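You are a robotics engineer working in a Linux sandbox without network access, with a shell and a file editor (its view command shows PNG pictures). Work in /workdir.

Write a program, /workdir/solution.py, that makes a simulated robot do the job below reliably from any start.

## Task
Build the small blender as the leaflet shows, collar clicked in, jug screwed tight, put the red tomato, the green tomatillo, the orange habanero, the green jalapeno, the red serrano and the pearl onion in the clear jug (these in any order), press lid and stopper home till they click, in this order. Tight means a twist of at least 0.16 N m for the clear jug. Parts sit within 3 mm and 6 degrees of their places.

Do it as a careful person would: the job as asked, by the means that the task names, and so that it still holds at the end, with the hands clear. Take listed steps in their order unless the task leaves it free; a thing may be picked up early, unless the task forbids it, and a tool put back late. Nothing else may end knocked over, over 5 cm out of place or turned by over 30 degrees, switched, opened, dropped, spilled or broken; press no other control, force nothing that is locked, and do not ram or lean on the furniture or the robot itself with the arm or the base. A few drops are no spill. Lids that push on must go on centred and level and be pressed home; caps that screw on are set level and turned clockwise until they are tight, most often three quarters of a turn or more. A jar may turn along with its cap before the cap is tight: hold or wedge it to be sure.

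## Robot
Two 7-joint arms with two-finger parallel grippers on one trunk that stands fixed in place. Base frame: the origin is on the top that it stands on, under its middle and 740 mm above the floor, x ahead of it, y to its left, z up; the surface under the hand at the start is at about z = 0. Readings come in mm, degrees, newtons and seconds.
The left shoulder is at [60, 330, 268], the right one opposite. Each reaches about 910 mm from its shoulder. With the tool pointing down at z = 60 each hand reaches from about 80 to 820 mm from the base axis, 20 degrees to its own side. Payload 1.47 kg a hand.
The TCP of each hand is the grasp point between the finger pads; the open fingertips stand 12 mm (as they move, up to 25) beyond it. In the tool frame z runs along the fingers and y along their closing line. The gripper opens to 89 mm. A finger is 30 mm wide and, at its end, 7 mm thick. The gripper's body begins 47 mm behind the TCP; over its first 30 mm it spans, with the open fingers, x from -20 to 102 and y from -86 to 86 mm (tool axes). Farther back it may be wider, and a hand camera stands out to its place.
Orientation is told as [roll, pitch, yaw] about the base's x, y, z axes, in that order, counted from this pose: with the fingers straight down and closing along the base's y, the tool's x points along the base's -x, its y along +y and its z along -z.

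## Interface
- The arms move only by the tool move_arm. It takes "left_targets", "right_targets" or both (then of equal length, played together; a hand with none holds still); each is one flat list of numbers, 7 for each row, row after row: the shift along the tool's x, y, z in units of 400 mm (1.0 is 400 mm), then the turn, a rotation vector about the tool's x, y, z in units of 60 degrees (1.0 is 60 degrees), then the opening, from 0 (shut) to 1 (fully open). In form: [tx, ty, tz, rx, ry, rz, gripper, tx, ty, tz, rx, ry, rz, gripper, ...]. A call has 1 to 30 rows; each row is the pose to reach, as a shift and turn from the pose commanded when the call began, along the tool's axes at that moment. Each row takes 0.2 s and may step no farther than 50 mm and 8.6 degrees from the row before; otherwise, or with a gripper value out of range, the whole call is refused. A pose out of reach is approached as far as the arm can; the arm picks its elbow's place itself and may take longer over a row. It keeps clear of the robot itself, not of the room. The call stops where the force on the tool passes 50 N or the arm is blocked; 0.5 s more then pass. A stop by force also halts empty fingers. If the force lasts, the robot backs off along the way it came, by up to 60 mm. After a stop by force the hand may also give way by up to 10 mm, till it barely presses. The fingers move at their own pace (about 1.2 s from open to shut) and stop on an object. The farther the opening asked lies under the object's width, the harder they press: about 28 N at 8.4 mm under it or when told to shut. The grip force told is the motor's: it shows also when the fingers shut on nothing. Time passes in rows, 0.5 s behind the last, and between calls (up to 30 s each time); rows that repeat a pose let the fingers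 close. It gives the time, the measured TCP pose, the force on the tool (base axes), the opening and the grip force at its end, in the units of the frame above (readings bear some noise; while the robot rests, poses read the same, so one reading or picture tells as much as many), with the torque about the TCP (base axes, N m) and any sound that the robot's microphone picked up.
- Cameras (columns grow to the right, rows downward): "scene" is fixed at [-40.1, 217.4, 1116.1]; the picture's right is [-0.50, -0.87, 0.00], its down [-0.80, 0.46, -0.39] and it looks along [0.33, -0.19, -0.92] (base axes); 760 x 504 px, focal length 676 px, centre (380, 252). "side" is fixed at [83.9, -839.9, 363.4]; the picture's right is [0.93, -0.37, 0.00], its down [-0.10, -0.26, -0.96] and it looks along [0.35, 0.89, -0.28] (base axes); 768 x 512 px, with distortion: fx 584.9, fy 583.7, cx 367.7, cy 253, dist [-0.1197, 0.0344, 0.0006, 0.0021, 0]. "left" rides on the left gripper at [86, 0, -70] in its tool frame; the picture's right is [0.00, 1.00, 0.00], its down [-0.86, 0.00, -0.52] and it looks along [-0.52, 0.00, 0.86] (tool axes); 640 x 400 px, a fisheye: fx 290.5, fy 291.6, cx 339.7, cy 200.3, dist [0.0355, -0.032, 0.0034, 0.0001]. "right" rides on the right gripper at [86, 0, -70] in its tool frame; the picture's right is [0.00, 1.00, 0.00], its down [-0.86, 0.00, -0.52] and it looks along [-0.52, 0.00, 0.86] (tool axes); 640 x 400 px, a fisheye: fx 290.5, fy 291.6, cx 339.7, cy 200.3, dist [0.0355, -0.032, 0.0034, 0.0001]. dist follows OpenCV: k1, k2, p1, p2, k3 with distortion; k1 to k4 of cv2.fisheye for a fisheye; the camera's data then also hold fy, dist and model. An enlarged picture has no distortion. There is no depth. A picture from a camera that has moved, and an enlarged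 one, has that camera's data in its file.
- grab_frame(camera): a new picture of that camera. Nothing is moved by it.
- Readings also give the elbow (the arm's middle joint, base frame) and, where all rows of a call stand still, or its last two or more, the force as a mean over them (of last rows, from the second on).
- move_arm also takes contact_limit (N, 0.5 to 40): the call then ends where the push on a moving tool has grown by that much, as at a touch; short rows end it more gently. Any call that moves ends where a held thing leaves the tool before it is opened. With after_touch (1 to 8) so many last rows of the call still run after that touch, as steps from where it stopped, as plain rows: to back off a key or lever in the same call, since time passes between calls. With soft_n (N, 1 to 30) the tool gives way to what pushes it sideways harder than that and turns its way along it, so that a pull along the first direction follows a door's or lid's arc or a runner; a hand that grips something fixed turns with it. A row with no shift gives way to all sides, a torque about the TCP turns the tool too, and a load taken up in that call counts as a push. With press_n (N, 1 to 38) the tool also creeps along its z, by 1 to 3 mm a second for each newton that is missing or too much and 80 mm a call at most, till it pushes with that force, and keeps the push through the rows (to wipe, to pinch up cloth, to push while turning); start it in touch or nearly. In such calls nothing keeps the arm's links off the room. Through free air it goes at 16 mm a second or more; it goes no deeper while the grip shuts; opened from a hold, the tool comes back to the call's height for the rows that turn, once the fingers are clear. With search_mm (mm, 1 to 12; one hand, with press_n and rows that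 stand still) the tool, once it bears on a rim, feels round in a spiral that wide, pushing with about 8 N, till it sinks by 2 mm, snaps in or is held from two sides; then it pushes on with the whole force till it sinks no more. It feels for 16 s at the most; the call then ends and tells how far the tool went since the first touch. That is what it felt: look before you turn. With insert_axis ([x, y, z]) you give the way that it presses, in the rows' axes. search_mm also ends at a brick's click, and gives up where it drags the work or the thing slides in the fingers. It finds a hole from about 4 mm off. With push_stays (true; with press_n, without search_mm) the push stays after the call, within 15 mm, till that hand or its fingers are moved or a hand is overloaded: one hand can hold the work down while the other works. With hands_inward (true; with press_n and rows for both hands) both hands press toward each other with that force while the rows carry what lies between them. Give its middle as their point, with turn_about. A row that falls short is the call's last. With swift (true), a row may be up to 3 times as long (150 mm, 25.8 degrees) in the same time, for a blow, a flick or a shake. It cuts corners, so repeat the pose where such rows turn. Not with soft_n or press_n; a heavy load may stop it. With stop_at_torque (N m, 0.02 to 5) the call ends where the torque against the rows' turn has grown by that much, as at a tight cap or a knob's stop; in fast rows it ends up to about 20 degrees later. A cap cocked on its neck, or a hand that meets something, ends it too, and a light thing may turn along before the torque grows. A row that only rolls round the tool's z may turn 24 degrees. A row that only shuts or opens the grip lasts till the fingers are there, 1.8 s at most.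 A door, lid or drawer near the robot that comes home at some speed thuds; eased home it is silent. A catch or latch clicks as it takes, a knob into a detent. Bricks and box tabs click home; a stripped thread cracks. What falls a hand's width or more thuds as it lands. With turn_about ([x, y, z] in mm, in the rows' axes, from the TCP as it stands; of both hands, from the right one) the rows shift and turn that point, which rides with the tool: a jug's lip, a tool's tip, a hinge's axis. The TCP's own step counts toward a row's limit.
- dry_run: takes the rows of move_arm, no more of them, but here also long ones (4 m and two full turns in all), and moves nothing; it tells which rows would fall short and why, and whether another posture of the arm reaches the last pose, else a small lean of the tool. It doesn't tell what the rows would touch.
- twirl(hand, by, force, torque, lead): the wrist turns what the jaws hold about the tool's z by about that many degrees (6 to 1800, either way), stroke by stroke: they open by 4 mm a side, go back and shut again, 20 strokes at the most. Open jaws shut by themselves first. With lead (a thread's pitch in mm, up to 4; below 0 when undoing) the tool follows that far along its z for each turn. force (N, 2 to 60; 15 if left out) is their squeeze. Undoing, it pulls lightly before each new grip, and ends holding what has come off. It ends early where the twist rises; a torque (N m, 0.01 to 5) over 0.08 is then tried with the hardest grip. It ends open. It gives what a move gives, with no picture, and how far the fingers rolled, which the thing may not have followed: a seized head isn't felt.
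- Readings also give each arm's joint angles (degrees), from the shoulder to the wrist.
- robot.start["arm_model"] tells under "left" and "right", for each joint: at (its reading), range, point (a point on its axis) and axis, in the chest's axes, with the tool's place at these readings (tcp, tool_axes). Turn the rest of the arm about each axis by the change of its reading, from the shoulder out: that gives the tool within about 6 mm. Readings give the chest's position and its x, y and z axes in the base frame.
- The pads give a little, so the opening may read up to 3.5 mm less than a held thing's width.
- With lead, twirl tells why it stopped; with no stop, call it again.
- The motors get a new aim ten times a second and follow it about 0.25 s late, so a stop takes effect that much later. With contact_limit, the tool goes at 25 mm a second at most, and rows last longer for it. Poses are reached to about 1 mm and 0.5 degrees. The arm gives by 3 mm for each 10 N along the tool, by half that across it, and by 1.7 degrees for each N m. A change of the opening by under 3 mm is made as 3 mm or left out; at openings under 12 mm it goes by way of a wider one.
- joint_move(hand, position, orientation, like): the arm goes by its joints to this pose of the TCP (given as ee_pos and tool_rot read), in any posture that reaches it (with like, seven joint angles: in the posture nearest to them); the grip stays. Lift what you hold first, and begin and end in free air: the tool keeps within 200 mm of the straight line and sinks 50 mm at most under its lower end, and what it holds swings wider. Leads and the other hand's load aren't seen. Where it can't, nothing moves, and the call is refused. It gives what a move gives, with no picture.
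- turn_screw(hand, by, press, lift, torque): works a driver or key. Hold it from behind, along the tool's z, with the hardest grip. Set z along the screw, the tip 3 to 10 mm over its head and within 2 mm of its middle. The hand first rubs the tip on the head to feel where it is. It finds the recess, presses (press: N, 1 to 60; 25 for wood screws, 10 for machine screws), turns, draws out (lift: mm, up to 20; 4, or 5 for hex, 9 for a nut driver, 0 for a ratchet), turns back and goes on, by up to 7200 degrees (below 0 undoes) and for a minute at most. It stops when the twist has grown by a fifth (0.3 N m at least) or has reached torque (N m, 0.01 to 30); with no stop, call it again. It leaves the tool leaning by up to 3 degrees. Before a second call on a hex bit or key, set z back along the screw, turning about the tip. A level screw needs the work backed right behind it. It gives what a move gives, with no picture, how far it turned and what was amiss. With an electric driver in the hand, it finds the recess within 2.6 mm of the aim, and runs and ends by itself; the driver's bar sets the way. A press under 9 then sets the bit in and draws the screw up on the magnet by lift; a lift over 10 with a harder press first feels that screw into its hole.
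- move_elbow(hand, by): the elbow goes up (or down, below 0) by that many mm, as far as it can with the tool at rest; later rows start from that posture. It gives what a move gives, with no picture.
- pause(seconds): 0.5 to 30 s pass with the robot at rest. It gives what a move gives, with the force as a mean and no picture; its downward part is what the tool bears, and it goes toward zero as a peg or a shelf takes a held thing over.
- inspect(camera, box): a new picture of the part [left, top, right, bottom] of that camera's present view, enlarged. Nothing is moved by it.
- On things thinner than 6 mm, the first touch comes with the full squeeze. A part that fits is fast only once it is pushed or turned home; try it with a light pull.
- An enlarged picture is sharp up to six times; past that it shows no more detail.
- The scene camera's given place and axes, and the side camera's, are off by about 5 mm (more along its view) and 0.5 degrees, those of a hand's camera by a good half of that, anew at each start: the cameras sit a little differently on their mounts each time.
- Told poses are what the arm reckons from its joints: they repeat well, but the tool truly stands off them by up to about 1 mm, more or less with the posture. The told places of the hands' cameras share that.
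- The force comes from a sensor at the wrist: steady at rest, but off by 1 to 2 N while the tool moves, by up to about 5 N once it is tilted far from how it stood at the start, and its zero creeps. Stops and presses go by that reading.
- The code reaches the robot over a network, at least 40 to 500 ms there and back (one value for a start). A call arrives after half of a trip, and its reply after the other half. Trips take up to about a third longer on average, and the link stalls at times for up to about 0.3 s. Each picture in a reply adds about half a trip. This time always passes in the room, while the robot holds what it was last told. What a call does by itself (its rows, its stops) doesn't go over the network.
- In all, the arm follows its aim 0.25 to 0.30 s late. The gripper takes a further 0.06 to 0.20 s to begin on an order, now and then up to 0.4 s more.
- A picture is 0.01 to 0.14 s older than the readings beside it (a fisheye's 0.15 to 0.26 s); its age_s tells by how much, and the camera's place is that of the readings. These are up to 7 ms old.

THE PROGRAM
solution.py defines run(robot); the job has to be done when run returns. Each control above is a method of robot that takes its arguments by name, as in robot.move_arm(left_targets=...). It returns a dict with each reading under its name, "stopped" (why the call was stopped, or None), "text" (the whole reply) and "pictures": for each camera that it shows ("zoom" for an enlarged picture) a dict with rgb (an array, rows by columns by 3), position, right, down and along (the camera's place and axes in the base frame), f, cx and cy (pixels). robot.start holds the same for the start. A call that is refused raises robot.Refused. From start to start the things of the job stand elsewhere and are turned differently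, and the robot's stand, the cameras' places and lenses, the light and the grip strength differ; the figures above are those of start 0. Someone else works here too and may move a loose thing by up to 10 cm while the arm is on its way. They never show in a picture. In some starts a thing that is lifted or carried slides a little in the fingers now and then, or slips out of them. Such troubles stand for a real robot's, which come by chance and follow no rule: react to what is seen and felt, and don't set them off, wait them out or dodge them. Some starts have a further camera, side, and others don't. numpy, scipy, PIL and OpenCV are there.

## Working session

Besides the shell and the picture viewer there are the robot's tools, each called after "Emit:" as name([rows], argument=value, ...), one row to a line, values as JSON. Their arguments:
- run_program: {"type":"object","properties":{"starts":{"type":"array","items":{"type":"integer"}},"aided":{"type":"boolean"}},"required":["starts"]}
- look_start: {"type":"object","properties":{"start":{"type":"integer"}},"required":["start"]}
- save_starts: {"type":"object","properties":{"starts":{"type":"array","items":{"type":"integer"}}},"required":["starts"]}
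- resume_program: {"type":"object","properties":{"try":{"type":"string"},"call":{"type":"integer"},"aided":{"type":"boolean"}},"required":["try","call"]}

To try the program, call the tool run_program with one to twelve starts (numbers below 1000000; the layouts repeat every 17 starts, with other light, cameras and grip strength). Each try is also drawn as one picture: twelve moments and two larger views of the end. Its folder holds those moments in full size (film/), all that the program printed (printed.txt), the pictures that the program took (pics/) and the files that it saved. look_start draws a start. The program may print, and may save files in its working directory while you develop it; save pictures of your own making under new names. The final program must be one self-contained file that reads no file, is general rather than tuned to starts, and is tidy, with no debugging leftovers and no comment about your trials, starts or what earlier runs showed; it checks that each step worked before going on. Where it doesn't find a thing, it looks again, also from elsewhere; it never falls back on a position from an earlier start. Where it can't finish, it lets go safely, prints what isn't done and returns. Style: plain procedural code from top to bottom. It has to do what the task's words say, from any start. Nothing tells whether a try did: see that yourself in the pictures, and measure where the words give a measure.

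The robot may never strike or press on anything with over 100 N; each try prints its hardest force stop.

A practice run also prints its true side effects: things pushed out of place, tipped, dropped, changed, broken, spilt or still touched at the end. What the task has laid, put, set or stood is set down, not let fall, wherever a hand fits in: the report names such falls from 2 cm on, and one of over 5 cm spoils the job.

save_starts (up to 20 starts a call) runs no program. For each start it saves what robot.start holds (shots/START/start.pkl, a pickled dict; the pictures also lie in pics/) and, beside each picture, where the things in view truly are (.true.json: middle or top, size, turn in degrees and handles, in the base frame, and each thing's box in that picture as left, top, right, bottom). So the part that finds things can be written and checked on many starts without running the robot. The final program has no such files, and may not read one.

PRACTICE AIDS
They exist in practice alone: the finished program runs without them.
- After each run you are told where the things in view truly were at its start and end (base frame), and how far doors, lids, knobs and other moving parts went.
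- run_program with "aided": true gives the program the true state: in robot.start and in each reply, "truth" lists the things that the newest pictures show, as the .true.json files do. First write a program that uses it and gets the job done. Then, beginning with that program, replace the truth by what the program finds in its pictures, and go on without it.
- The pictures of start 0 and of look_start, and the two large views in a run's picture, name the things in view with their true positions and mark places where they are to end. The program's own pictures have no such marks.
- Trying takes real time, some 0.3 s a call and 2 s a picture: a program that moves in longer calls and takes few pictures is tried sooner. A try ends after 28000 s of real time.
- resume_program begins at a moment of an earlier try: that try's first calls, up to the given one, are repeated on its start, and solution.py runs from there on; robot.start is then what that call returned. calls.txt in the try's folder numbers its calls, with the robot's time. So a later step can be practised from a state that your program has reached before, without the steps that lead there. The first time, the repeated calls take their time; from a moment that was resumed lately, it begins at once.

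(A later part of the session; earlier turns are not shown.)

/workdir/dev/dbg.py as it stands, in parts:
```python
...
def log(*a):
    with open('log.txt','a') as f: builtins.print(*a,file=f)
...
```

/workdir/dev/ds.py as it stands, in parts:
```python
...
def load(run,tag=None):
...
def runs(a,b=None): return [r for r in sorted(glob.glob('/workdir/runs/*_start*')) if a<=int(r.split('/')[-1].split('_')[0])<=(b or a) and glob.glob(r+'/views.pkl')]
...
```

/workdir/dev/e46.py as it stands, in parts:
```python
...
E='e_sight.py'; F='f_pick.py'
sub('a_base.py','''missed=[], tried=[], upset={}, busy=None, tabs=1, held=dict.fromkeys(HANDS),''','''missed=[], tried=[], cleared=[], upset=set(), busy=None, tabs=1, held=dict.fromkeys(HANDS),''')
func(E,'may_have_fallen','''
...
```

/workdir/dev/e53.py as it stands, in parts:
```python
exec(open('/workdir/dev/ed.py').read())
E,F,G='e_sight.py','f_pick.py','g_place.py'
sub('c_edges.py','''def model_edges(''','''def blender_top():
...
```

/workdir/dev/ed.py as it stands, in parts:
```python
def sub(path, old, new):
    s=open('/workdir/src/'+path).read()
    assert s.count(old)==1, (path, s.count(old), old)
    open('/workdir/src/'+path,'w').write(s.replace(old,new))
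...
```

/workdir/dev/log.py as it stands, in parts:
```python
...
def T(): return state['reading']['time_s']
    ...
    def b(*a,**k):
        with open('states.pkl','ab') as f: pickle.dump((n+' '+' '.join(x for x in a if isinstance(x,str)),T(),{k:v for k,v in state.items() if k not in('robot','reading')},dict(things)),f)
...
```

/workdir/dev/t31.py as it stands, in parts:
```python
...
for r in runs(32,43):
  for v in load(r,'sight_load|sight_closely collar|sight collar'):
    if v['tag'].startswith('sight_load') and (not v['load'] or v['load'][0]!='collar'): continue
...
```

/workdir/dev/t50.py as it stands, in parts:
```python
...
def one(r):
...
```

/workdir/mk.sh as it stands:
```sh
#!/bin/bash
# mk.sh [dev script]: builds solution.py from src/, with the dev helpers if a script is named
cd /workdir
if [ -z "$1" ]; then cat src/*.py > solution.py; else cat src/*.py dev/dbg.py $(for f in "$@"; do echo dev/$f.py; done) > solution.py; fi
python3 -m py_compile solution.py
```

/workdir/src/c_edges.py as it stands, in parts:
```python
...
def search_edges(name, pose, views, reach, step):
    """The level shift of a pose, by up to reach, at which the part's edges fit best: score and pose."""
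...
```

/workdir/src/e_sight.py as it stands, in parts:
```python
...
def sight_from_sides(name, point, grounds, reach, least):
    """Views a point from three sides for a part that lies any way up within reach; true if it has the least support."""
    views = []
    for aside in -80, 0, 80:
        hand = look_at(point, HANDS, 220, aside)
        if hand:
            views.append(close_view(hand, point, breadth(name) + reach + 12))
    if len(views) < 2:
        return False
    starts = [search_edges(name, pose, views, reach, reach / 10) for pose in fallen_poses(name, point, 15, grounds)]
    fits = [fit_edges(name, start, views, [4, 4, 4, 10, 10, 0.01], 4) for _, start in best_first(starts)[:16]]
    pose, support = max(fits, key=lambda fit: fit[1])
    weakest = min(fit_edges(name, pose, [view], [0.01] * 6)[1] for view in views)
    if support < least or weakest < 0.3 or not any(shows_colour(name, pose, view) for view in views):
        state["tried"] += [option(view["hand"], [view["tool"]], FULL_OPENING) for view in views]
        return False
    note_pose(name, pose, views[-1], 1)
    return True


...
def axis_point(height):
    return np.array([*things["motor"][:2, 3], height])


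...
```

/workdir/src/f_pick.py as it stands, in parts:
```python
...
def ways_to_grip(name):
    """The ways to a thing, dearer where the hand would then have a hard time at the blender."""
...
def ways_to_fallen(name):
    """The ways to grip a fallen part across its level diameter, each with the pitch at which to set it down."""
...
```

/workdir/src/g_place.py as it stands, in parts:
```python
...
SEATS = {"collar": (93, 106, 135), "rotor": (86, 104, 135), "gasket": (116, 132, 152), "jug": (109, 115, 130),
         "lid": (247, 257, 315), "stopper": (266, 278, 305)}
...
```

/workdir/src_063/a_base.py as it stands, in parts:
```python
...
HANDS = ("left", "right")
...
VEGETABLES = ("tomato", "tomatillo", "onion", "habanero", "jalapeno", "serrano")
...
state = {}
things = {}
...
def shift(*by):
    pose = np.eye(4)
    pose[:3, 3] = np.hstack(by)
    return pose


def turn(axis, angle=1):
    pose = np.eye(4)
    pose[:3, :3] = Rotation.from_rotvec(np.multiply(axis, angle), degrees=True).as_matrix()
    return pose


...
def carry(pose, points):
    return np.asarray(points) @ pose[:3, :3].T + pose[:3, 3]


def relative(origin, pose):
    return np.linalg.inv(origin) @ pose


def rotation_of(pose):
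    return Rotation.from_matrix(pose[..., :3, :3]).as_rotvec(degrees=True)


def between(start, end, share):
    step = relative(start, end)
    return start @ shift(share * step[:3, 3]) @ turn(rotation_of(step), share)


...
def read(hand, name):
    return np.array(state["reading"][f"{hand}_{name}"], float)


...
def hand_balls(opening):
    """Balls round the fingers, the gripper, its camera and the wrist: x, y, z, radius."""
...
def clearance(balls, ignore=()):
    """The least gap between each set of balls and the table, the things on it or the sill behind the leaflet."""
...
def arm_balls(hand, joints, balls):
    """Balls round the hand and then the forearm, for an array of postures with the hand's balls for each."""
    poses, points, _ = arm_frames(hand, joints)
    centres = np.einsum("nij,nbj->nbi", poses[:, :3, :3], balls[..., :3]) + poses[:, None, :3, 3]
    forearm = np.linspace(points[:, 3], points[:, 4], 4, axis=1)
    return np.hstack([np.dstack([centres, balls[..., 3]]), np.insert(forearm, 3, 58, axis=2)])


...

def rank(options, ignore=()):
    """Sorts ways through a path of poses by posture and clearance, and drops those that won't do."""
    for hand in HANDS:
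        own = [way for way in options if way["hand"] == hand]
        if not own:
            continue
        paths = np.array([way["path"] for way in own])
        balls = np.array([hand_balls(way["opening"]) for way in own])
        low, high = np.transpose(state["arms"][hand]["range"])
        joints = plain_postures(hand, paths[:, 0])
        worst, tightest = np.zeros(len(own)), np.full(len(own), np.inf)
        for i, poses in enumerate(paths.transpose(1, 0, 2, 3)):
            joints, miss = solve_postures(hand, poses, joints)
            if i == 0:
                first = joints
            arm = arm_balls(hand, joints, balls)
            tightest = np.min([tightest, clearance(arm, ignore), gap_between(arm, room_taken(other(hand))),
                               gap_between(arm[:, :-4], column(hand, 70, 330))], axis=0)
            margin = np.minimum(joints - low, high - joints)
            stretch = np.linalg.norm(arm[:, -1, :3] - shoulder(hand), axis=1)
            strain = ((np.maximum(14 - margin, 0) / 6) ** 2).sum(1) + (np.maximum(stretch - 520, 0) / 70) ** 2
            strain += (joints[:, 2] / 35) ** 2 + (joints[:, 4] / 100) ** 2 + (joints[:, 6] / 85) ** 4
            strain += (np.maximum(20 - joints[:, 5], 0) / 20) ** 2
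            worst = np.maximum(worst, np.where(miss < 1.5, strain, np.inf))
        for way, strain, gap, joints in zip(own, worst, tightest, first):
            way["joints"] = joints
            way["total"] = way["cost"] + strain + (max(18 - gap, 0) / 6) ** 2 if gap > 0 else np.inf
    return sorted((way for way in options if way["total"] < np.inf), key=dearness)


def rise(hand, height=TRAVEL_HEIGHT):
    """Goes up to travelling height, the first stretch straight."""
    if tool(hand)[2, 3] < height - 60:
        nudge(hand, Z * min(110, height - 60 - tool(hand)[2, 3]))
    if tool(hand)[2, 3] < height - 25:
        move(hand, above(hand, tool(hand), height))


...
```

View /workdir/my/a.png

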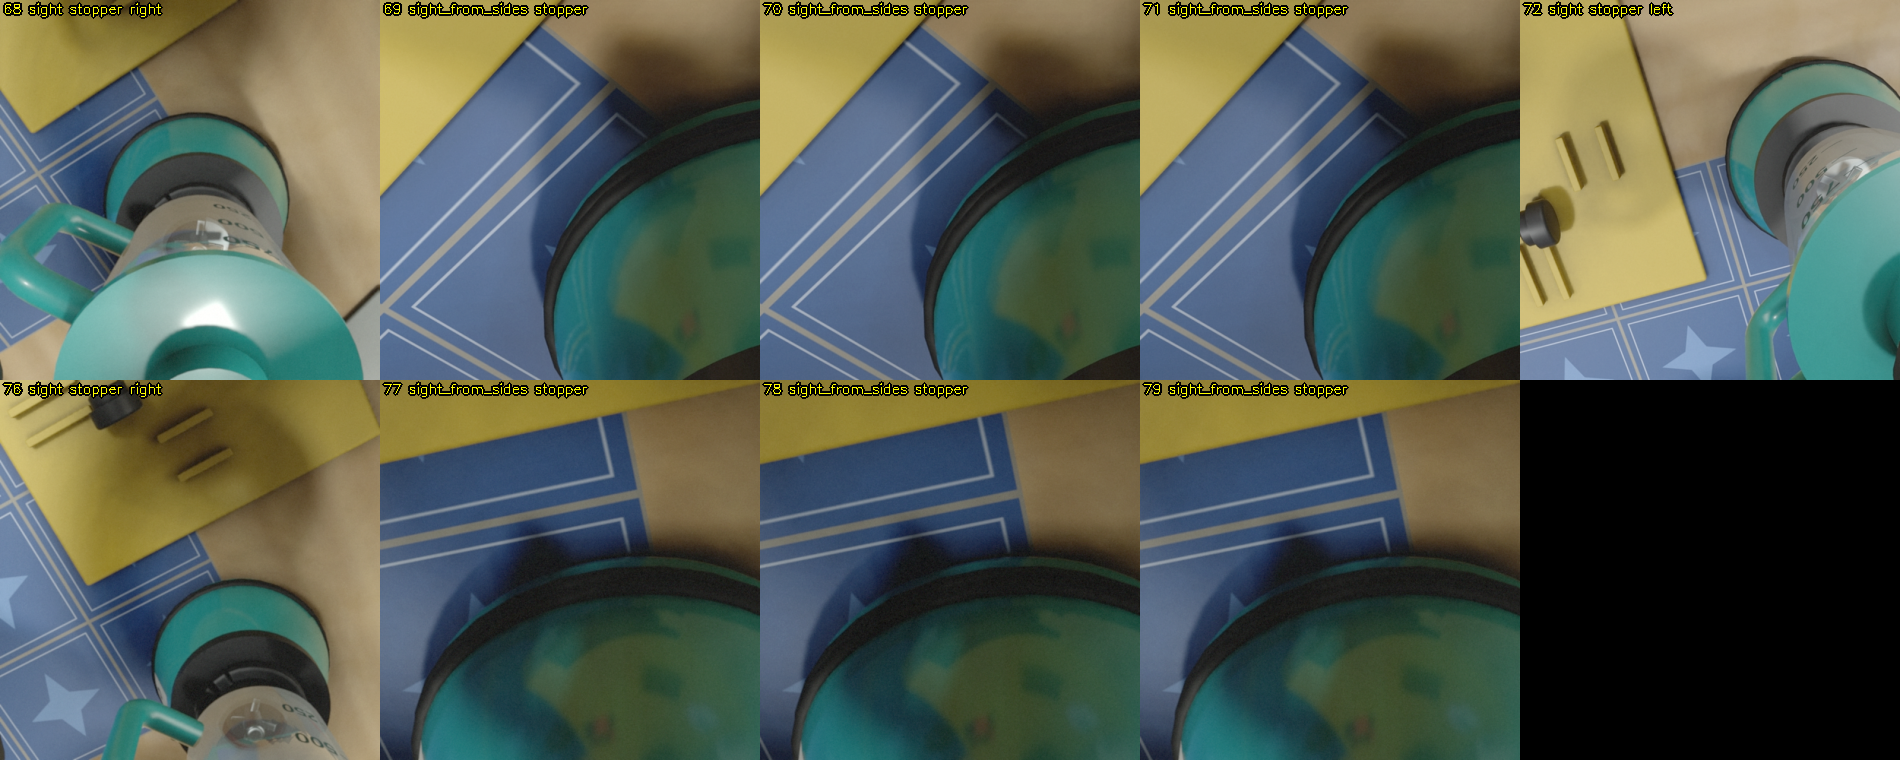

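```bash
cd /workdir && grep -n "passed its limit" runs/065_start170/calls.txt | cut -c1-300; n=$(grep -n "passed its limit" runs/065_start170/calls.txt | head -1 | cut -d: -f1); awk '$0 ~ / 99[0-9]\.| 100[0-9]\./' runs/065_start170/calls.txt | cut -c1-260 | head -20; for s in 221 164; do echo == $s; awk '/DROPPED stopper/{f=1} f' runs/065_start$s/log.txt | grep -v "measure stopper\|swing\|travel" | cut -c1-200 | head -24; done
```

```text
600 994.9 s move_arm
601 996.6 s move_arm
602 998.1 s joint_move
603 998.3 s dry_run
604 999.7 s move_arm
605 1001.7 s move_arm
606 1003.2 s move_arm
607 1005.1 s move_arm
608 1006.1 s move_arm
609 1007.6 s move_arm
610 1009.0 s move_arm
== 221
DROPPED stopper off [-7.08  3.45] fall 44 'thud' rel [ 192.96 -187.02   19.  ] TRUE stopper [512.0, -101.0, 19.0] yaw -9.0 tilt 95 z [-8.0, 45.0]
BACKOFF 927.5 stopper [311.6  89.1 372.9] 0.0 14.9 TRUE stopper [512.0, -101.0, 19.0] yaw -9.0 tilt 95 z [-8.0, 45.0]
   946         sight_from_sides stopper: #76 at [319.04  86.02 279.  ] False  TRUE stopper [512.0, -101.0, 19.0] yaw -9.0 tilt 95 z [-8.0, 45.0]
  1003             sight_from_sides stopper: #80 at [321.05 170.25  21.58] False  TRUE stopper [512.0, -101.0, 19.0] yaw -9.0 tilt 95 z [-8.0, 45.0]
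  1003           sight_fallen stopper: #80 False  TRUE stopper [512.0, -101.0, 19.0] yaw -9.0 tilt 95 z [-8.0, 45.0]
  1003         sight stopper right: #80 False 
  1037         sight_from_sides stopper: #83 at [319.04  86.02 279.  ] False  TRUE stopper [512.0, -101.0, 19.0] yaw -9.0 tilt 95 z [-8.0, 45.0]
  1084               start_on : NO WAY of 104
  1084               start_on : NO WAY of 104
  1084               start_on : NO WAY of 104
  1084             sight_from_sides stopper: #84 at [209.96  74.84  20.6 ] False  TRUE stopper [512.0, -101.0, 19.0] yaw -9.0 tilt 95 z [-8.0, 45.0]
  1084           sight_fallen stopper: #84 False  TRUE stopper [512.0, -101.0, 19.0] yaw -9.0 tilt 95 z [-8.0, 45.0]
  1084         sight stopper left: #84 False 
  1096         sight_from_sides stopper: #87 at [319.04  86.02 279.  ] False  TRUE stopper [512.0, -101.0, 19.0] yaw -9.0 tilt 95 z [-8.0, 45.0]
  1159             sight_from_sides stopper: #91 at [327.15 169.2   21.76] True err [-187.19  265.85   -4.95] tilt 73.8/95 TRUE stopper [512.0, -101.0, 19.0] yaw -9.0 tilt 95 z [-8.0, 45.0]
  1159           sight_fallen stopper: #91 True err [-187.19  265.85   -4.95] tilt 73.8/95 TRUE stopper [512.0, -101.0, 19.0] yaw -9.0 tilt 95 z [-8.0, 45.0]
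  1159         start_on : NO WAY of 44
  1159       turn_up stopper: TRUE stopper [512.0, -101.0, 19.0] yaw -9.0 tilt 95 z [-8.0, 45.0]
  1194         sight_from_sides stopper: #94 at [319.04  86.02 279.  ] False  TRUE stopper [512.0, -101.0, 19.0] yaw -9.0 tilt 95 z [-8.0, 45.0]
  1249             sight_from_sides stopper: #98 at [326.86 169.19  21.49] True err [-187.56  265.76   -5.49] tilt 73.9/95 TRUE stopper [512.0, -101.0, 19.0] yaw -9.0 tilt 95 z [-8.0, 45.0]
  1249           sight_fallen stopper: #98 True err [-187.56  265.76   -5.49] tilt 73.9/95 TRUE stopper [512.0, -101.0, 19.0] yaw -9.0 tilt 95 z [-8.0, 45.0]
  1249         start_on : NO WAY of 44
  1249       turn_up stopper: TRUE stopper [512.0, -101.0, 19.0] yaw -9.0 tilt 95 z [-8.0, 45.0]
  1281         sight_from_sides stopper: #101 at [319.04  86.02 279.  ] False  TRUE stopper [512.0, -101.0, 19.0] yaw -9.0 tilt 95 z [-8.0, 45.0]
== 164
DROPPED stopper off [-6.18  9.88] fall 46 'thud' rel [ 88.73 -32.5   12.  ] TRUE stopper [496.0, -295.0, 12.0] yaw 20.0 tilt 0 z [0.0, 24.0]
BACKOFF 835.6 stopper [ 399.8 -253.6  374.4] 0.0 19.1 TRUE stopper [496.0, -295.0, 12.0] yaw 20.0 tilt 0 z [0.0, 24.0]
   852         sight_from_sides stopper: #70 at [ 407.27 -262.5   279.  ] False  TRUE stopper [496.0, -295.0, 12.0] yaw 20.0 tilt 0 z [0.0, 24.0]
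   896             sight_from_sides stopper: #74 at [ 495.91 -292.79   18.06] True err [ 0.24  0.14 -0.1 ] tilt 5.5/0 TRUE stopper [496.0, -295.0, 12.0] yaw 20.0 tilt 0 z [0.0, 24.0]
   896           sight_fallen stopper: #74 True err [ 0.24  0.14 -0.1 ] tilt 5.5/0 TRUE stopper [496.0, -295.0, 12.0] yaw 20.0 tilt 0 z [0.0, 24.0]
   896       start_on : NO WAY of 0
   931             sight_from_sides stopper: #78 at [ 496.59 -294.92   17.93] True err [ 0.22  0.35 -0.11] tilt 5.4/0 TRUE stopper [496.0, -295.0, 12.0] yaw 20.0 tilt 0 z [0.0, 24.0]
   931           sight_fallen stopper: #78 True err [ 0.22  0.35 -0.11] tilt 5.4/0 TRUE stopper [496.0, -295.0, 12.0] yaw 20.0 tilt 0 z [0.0, 24.0]
   931       start_on : NO WAY of 0
   969             sight_from_sides stopper: #82 at [ 496.67 -294.87   17.65] True err [ 0.17  0.16 -0.2 ] tilt 5.2/0 TRUE stopper [496.0, -295.0, 12.0] yaw 20.0 tilt 0 z [0.0, 24.0]
   969           sight_fallen stopper: #82 True err [ 0.17  0.16 -0.2 ] tilt 5.2/0 TRUE stopper [496.0, -295.0, 12.0] yaw 20.0 tilt 0 z [0.0, 24.0]
   969       start_on : NO WAY of 0
  1007             sight_from_sides stopper: #86 at [ 496.67 -294.58   17.77] True err [ 0.28 -0.08 -0.42] tilt 5.2/0 TRUE stopper [496.0, -295.0, 12.0] yaw 20.0 tilt 0 z [0.0, 24.0]
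  1007           sight_fallen stopper: #86 True err [ 0.28 -0.08 -0.42] tilt 5.2/0 TRUE stopper [496.0, -295.0, 12.0] yaw 20.0 tilt 0 z [0.0, 24.0]
  1007       start_on : NO WAY of 0
  1045             sight_from_sides stopper: #90 at [ 496.58 -294.25   18.01] True err [0.54 0.28 0.41] tilt 5.3/0 TRUE stopper [496.0, -295.0, 12.0] yaw 20.0 tilt 0 z [0.0, 24.0]
  1045           sight_fallen stopper: #90 True err [0.54 0.28 0.41] tilt 5.3/0 TRUE stopper [496.0, -295.0, 12.0] yaw 20.0 tilt 0 z [0.0, 24.0]
  1045       start_on : NO WAY of 0
  1080             sight_from_sides stopper: #94 at [ 496.78 -294.52   17.84] True err [ 0.23 -0.01 -0.2 ] tilt 5.6/0 TRUE stopper [496.0, -295.0, 12.0] yaw 20.0 tilt 0 z [0.0, 24.0]
  1080           sight_fallen stopper: #94 True err [ 0.23 -0.01 -0.2 ] tilt 5.6/0 TRUE stopper [496.0, -295.0, 12.0] yaw 20.0 tilt 0 z [0.0, 24.0]
  1080       start_on : NO WAY of 0
  1120             sight_from_sides stopper: #98 at [ 496.56 -294.97   17.84] True err [ 0.43  0.26 -0.22] tilt 5.2/0 TRUE stopper [496.0, -295.0, 12.0] yaw 20.0 tilt 0 z [0.0, 24.0]
  1120           sight_fallen stopper: #98 True err [ 0.43  0.26 -0.22] tilt 5.2/0 TRUE stopper [496.0, -295.0, 12.0] yaw 20.0 tilt 0 z [0.0, 24.0]
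  1120       start_on : NO WAY of 0
```

```bash
cd /workdir && cat dev/t92.py; cat dev/ed.py; cat dev/gt.py | head -60; grep -ln "ways_to_grip" dev/t*.py
```

```text
exec(open('/workdir/dev/ds.py').read())
import time
def triples(a,b=None):
    out=[]
    for r in runs(a,b):
        V=load(r,'perch|empty'); 
        for i in range(0,len(V),3): out.append(V[i:i+3])
    return out
PER={'collar':(92,103),'rotor':(86,94,102),'gasket':(100,106,112),'lid':(250,256,264),'stopper':(259,266,274)}
def fit(vs,step=20,reach=36,cell=3):
    name=vs[0]['tag'].split()[1]; things.clear(); things.update(vs[0]['things'])
    for v in vs: v.update(without_blender(use(v)))
    point=axis_point(0)
    starts = best_first(search_edges(name, pose, vs, reach, cell) for pose in fallen_poses(name, point, step, PER[name]))
    fits = [fit_edges(name, start, vs, [4, 4, 4, 10, 10, 0.01], 4) for _, start in starts[:16]]
    return name,fits
if __name__=='__main__':
    res=[]
    for vs in [t for t in triples(int(sys.argv[1])) if re.search(sys.argv[2],t[0]['tag'])]:
        t=time.time(); name,fits=fit(vs); pose,sup=max(fits,key=lambda f:f[1]); raw=vs[-1]['raw'][name]
        weakest=min(fit_edges(name, pose, [view], [0.01] * 6)[1] for view in vs)
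        print(vs[0]['start'],vs[0]['no'],vs[0]['tag'],'true',np.array(raw['centre'])-axis_point(0),raw['tilt'],'fit',carry(pose,Z*raw['size'][2]/2)-axis_point(0),'%.0f sup %.2f weak %.2f  %.0fs'%(slant(pose),sup,weakest,time.time()-t),flush=True)
        res.append((vs[0]['start'],vs[0]['no'],fits))
        for v in vs:
            for k in [k for k in v if not isinstance(k,str)]: del v[k]
    pickle.dump(res,open('my/perch64.pkl','wb'))
def sub(path, old, new):
    s=open('/workdir/src/'+path).read()
    assert s.count(old)==1, (path, s.count(old), old)
    open('/workdir/src/'+path,'w').write(s.replace(old,new))
def func(path, name, new):
    """replace top-level function by new text"""
    import re
    s=open('/workdir/src/'+path).read()
    a=s.index('\ndef '+name+'(')+1
    m=re.search(r'\n\n\n',s[a:]); b=a+m.start()+1 if m else len(s)
    new=new.strip('\n')
    open('/workdir/src/'+path,'w').write(s[:a]+(new+'\n'+s[b:] if new else s[b+2:]))
# truth -> part poses (dev only)
import json,glob,numpy as np
from scipy.spatial.transform import Rotation as _R
TN={'teal motor unit':'motor','black jug collar':'collar','steel rotor':'rotor','red gasket':'gasket','clear jug':'jug','teal jug lid':'lid','black lid stopper':'stopper','red tomato':'tomato','green tomatillo':'tomatillo','orange habanero':'habanero','green jalapeno':'jalapeno','red serrano':'serrano','pearl onion':'onion','blender leaflet':'leaflet','yellow prep board':'board'}
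def _rot(ax,a): return _R.from_rotvec(np.array(ax,float)*a,degrees=True).as_matrix()
def truth_file(n):
    return [t for f in glob.glob(f'/workdir/shots/{n%17}/pics/*.true.json') for t in json.load(open(f))['things']]
def true_poses(lst):
    out={}
    for t in lst:
        if t['name'] not in TN or 'centre' not in t: continue
        n=TN[t['name']]; c=np.array(t['centre'],float); P=np.eye(4); R=_rot([0,0,1],t['yaw'])
        if n=='jug':
            if t['tilt']>45: R=_rot([0,0,1],t['yaw']+2)@_rot([1,0,0],t['tilt'])@_rot([0,0,1],-25)
            c=c-R@[22.7,0,75]
        elif n=='motor': c=c+R@[0,3.5,0]; c[2]=0
        else: c[2]-=t['size'][2]/2
        P[:3,:3]=R; P[:3,3]=c; out[n]=P
    return out
```

```bash
cd /workdir && cat > dev/t94.py <<'E'
exec(open('dev/ds.py').read())
for r in runs(55,65):
    V=[v for v in load(r,'sight_from_sides|sight_fallen')]
    groups=[]
    for v in V:
        if groups and v['no']==groups[-1][-1]['no']+1 and len(groups[-1])<3: groups[-1].append(v)
        else: groups.append([v])
    L=open(r+'/log.txt').read()
    for g in groups:
        ang=max(np.linalg.norm(rotation_of(relative(a['tool'],b['tool']))) for a in g for b in g)
        m=re.search(r'(sight_from_sides|sight_fallen) \w+: #%d .*'%g[-1]['no'],L)
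        if m and ' True ' in m.group(0) and ang<70: print(r[-14:],len(g),'%.0f'%ang,m.group(0)[:150])
E
python3 dev/t94.py; sed -n 1,60p dev/dbg.py
```

```text
s/065_start170 3 0 sight_from_sides stopper: #71 at [315.35 166.63  21.76] True err [ -11.22 -138.33   -7.34] tilt 108.0/95 TRUE stopper [332.0, 313.0, 27.0] yaw 178.0 t
s/065_start170 3 0 sight_from_sides stopper: #79 at [315.62 164.44  22.8 ] True err [ -12.53 -141.34   -3.52] tilt 59.1/95 TRUE stopper [332.0, 313.0, 27.0] yaw 179.0 ti
s/065_start216 3 0 sight_from_sides stopper: #120 at [314.55 178.26  24.88] True err [328.04 -38.32  13.12] tilt 78.4/0 TRUE stopper [-12.0, 226.0, 12.0] yaw 112.0 tilt 
s/065_start221 3 42 sight_from_sides stopper: #91 at [327.15 169.2   21.76] True err [-187.19  265.85   -4.95] tilt 73.8/95 TRUE stopper [512.0, -101.0, 19.0] yaw -9.0 ti
s/065_start221 3 42 sight_from_sides stopper: #98 at [326.86 169.19  21.49] True err [-187.56  265.76   -5.49] tilt 73.9/95 TRUE stopper [512.0, -101.0, 19.0] yaw -9.0 ti
s/065_start221 3 0 sight_from_sides stopper: #166 at [341.48 167.44  21.56] True err [-176.82  267.6     5.77] tilt 63.4/95 TRUE stopper [512.0, -101.0, 19.0] yaw -9.0 t


# ======== dev only
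import sys,pickle,time
sys.path.insert(0,'/workdir/dev')
from gt import true_poses, truth_file, TN
np.set_printoptions(precision=2,suppress=True,linewidth=200)
import builtins
def log(*a):
    with open('log.txt','a') as f: builtins.print(*a,file=f)
LOG=[]; TRUE={}; TAG=['']; RAW={}
_call=call
DRIFT={}; VERB=[0]
class _Proxy:
    def __init__(s,r): s.r=r; s.Refused=r.Refused; s.start=r.start
    def __getattr__(s,name):
        def f(**k):
            r=getattr(s.r,name)(**k)
            t=r.get('truth')
            if t:
                t=t['things'] if isinstance(t,dict) else t
                TRUE.update(true_poses(t)); RAW.update({TN.get(x['name'],x['name']):x for x in t}); now={TN.get(x['name']) for x in t}
            if 'left_ee_pos' not in r: return r
            state['reading']=r
            quiet=r['stopped'] and (('contact_limit' in k and 'force on th' in r['stopped']) or ('left the tool' in r['stopped'] and not any(state['held'].values())))
            if (r['stopped'] and not quiet) or 'out of reach' in r['text'] or r.get('heard'):
                log(f"      [{name} t={r['time_s']} stop={str(r['stopped'])[:70]} reach={'out of reach' in r['text']} heard={r.get('heard')}]")
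            for h in HANDS:
                if not state['held'][h]: continue
                n=state['held'][h][0]
                if not t or n not in now: continue
                rel=carry(np.linalg.inv(tool(h)),RAW[n]['centre']); key=(h,n,id(state['origin']))
                if key not in DRIFT: DRIFT[key]=REL0.get(h,rel)
                if np.linalg.norm(rel-DRIFT[key])>(3.5 if n=='jug' else 1.9) or VERB[0]:
                    log(f"{r['time_s']:6.0f}       DRIFT {n} {name} {TAG[-1]} z={tool(h)[2,3]:.0f} by {(rel-DRIFT[key]).round(1)} w={read(h,'grip_width')} f={read(h,'grasp_force')}"); DRIFT[key]=rel
            return r
        return f
REL0={}
_has_hold=has_hold
def has_hold(hand,name):
    if not state['held'][hand] and name in RAW: REL0[hand]=carry(np.linalg.inv(tool(hand)),RAW[name]['centre']); log(f"{state['reading']['time_s']:6.0f}       gripped {name} w={read(hand,'grip_width')} f={read(hand,'grasp_force')} rel {REL0[hand].round(1)}")
    return _has_hold(hand,name)
def call(name,**k):
    if not isinstance(state['robot'],_Proxy): state['robot']=_Proxy(state['robot'])
    return _call(name,**k)
def keep(v,tag,**k):
    d=dict(v); d['rgb']=cv2.imencode('.png',np.ascontiguousarray(v['rgb']))[1]; d.update(tag=tag,true=dict(TRUE),raw=dict(RAW),mount=state['mount'][v['hand']].copy(),width=float(read(v['hand'],'grip_width')),**k)
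    with open('views.pkl','ab') as f: pickle.dump(d,f)
    return v
def start_no():
    import os
    return int(os.getcwd().split('start')[-1])
```

```bash
cd /workdir && cat > dev/t95.py <<'E'
exec(open('dev/ds.py').read())
V=load('runs/065_start170'); v=V[78]
things.clear(); things.update(V[79]['things']); state['built']=['motor','collar','rotor','gasket','jug','lid']; state['handicap']=dict.fromkeys(HANDS,0)
ways=rank(ways_to_fallen('stopper'),['stopper'])
for w in ways:
    a,b=w['path'][:2]; B=hand_balls(w['opening'])
    g=[clearance(np.c_[carry(between(a,b,s),B[:,:3]),B[:,3]],['stopper']) for s in np.linspace(0,1,9)]
    print(w['hand'],'%.1f'%w['total'],b[:3,2],a[:3,3],b[:3,3],np.array(g).round(0))
E
python3 dev/t95.py
cat > dev/e54.py <<'E'
exec(open('dev/ed.py').read())
sub('e_sight.py','''    if len(views) < 2:
        return False
    starts = [search_edges(name, pose, views, reach''','''    turns = [np.linalg.norm(rotation_of(relative(one["tool"], view["tool"]))) for one in views for view in views]
    if max(turns, default=0) < 55:
        return False
    starts = [search_edges(name, pose, views, reach''')
sub('a_base.py','''            if i == 0:
                first = joints
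            arm = arm_balls(hand, joints, balls)
''','''            arm = arm_balls(hand, joints, balls)
            if i == 0:
                first, aloft = joints, arm
            if i == 1:
                tightest = np.minimum(tightest, clearance(np.linspace(aloft, arm, 9)[1:-1], ignore).min(0))
''')
E
python3 dev/e54.py; python3 dev/t95.py
```

```text
left 24.4 [ 0.   -0.42 -0.91] [319.41 177.18 400.  ] [319.41 177.18 132.39] [127.  97.  66.  33.   4.  -3.  -3.  -3.   1.]
right 24.9 [ 0.   -0.42 -0.91] [285.14  98.74 400.  ] [319.41 177.18 132.39] [104.  70.  40.  15. -10.  -3.   5.  -7.   1.]
left 28.1 [ 0.01 -0.57 -0.82] [319.38 180.07 400.  ] [319.38 180.07 130.72] [127.  96.  65.  32.   3.  -2.  -2.  -2.   5.]
right 29.5 [ 0.01 -0.57 -0.82] [275.11  72.94 400.  ] [319.38 180.07 130.72] [103.  70.  36.   6. -10. -13.   2.   2.   5.]
left 31.8 [ 0.01 -0.82 -0.57] [321.04 184.9  400.  ] [319.34 184.78 126.01] [127.  96.  65.  31.   1.  -4.  -4.  -3.   7.]
left 42.3 [ 0.01 -0.91 -0.42] [319.32 186.45 400.  ] [319.32 186.45 123.12] [128.  96.  66.  31.   1.  -3.  -3.  -3.  19.]
```

```bash
cd /workdir && cat > dev/t96.py <<'E'
exec(open('dev/ds.py').read())
import time
new=rank
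s=open('src_063/a_base.py').read(); exec(s[s.index('def rank('):s.index('def rise(')]); old=rank
seen=set()
for r in runs(40,60)[::-1]:
    n=int(r.split('start')[-1])
    if n%17 in seen: continue
    V=[v for v in load(r,'sight collar') if 'things' in v and len(v['things'])>=14]
    if not V: continue
    seen.add(n%17); things.clear(); things.update(V[0]['things']); state['built']=['motor']; state['handicap']=dict.fromkeys(HANDS,0)
    out=[]; T=[0,0]
    for name in ('collar','rotor','gasket','jug',*VEGETABLES,'lid','stopper'):
        res=[]
        for k,rank in enumerate((old,new)):
            t=time.time(); w=rank(ways_to_grip(name),[name]); T[k]+=time.time()-t; res.append(w[0]['total'] if w else np.inf)
        if abs(res[0]-res[1])>0.05 or res[1]==np.inf: out.append('%s %.1f>%.1f'%(name,*res))
        del things[name]; state['built'].append(name)
        if name in SEATS: things[name]=shift(axis_point(SEATS[name][0]-1))@turn(Z,np.random.uniform(0,360))
    print(n,n%17,'%.0f %.0f s'%tuple(T),out,flush=True)
E
timeout 570 python3 dev/t96.py
```

```text
229 8 8 8 s []
226 5 7 8 s []
223 2 8 8 s []
222 1 9 9 s []
221 0 12 12 s []
220 16 9 9 s []
219 15 9 10 s []
218 14 10 10 s []
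217 13 9 10 s []
216 12 9 9 s []
9 9 7 8 s []
4 4 9 10 s []
11 11 7 8 s []
10 10 7 8 s []
6 6 7 7 s []
3 3 7 7 s []
7 7 7 8 s []
```

```bash
cd /workdir && ./mk.sh && awk 'length>120' solution.py | wc -l; grep -n -i "dev only\|truth\|pickle\|open(" solution.py; python3 -m pyflakes solution.py 2>&1 | head; cp -r src src_066; md5sum solution.py; wc -l solution.py; df -h /workdir | tail -1
```

```text
0
python3.13: No module named pyflakes
a35fe39dd24c1103a2b86e8fa6e363f1  solution.py
1934 solution.py
/dev/vda        252G   14G   68G  18% /
```

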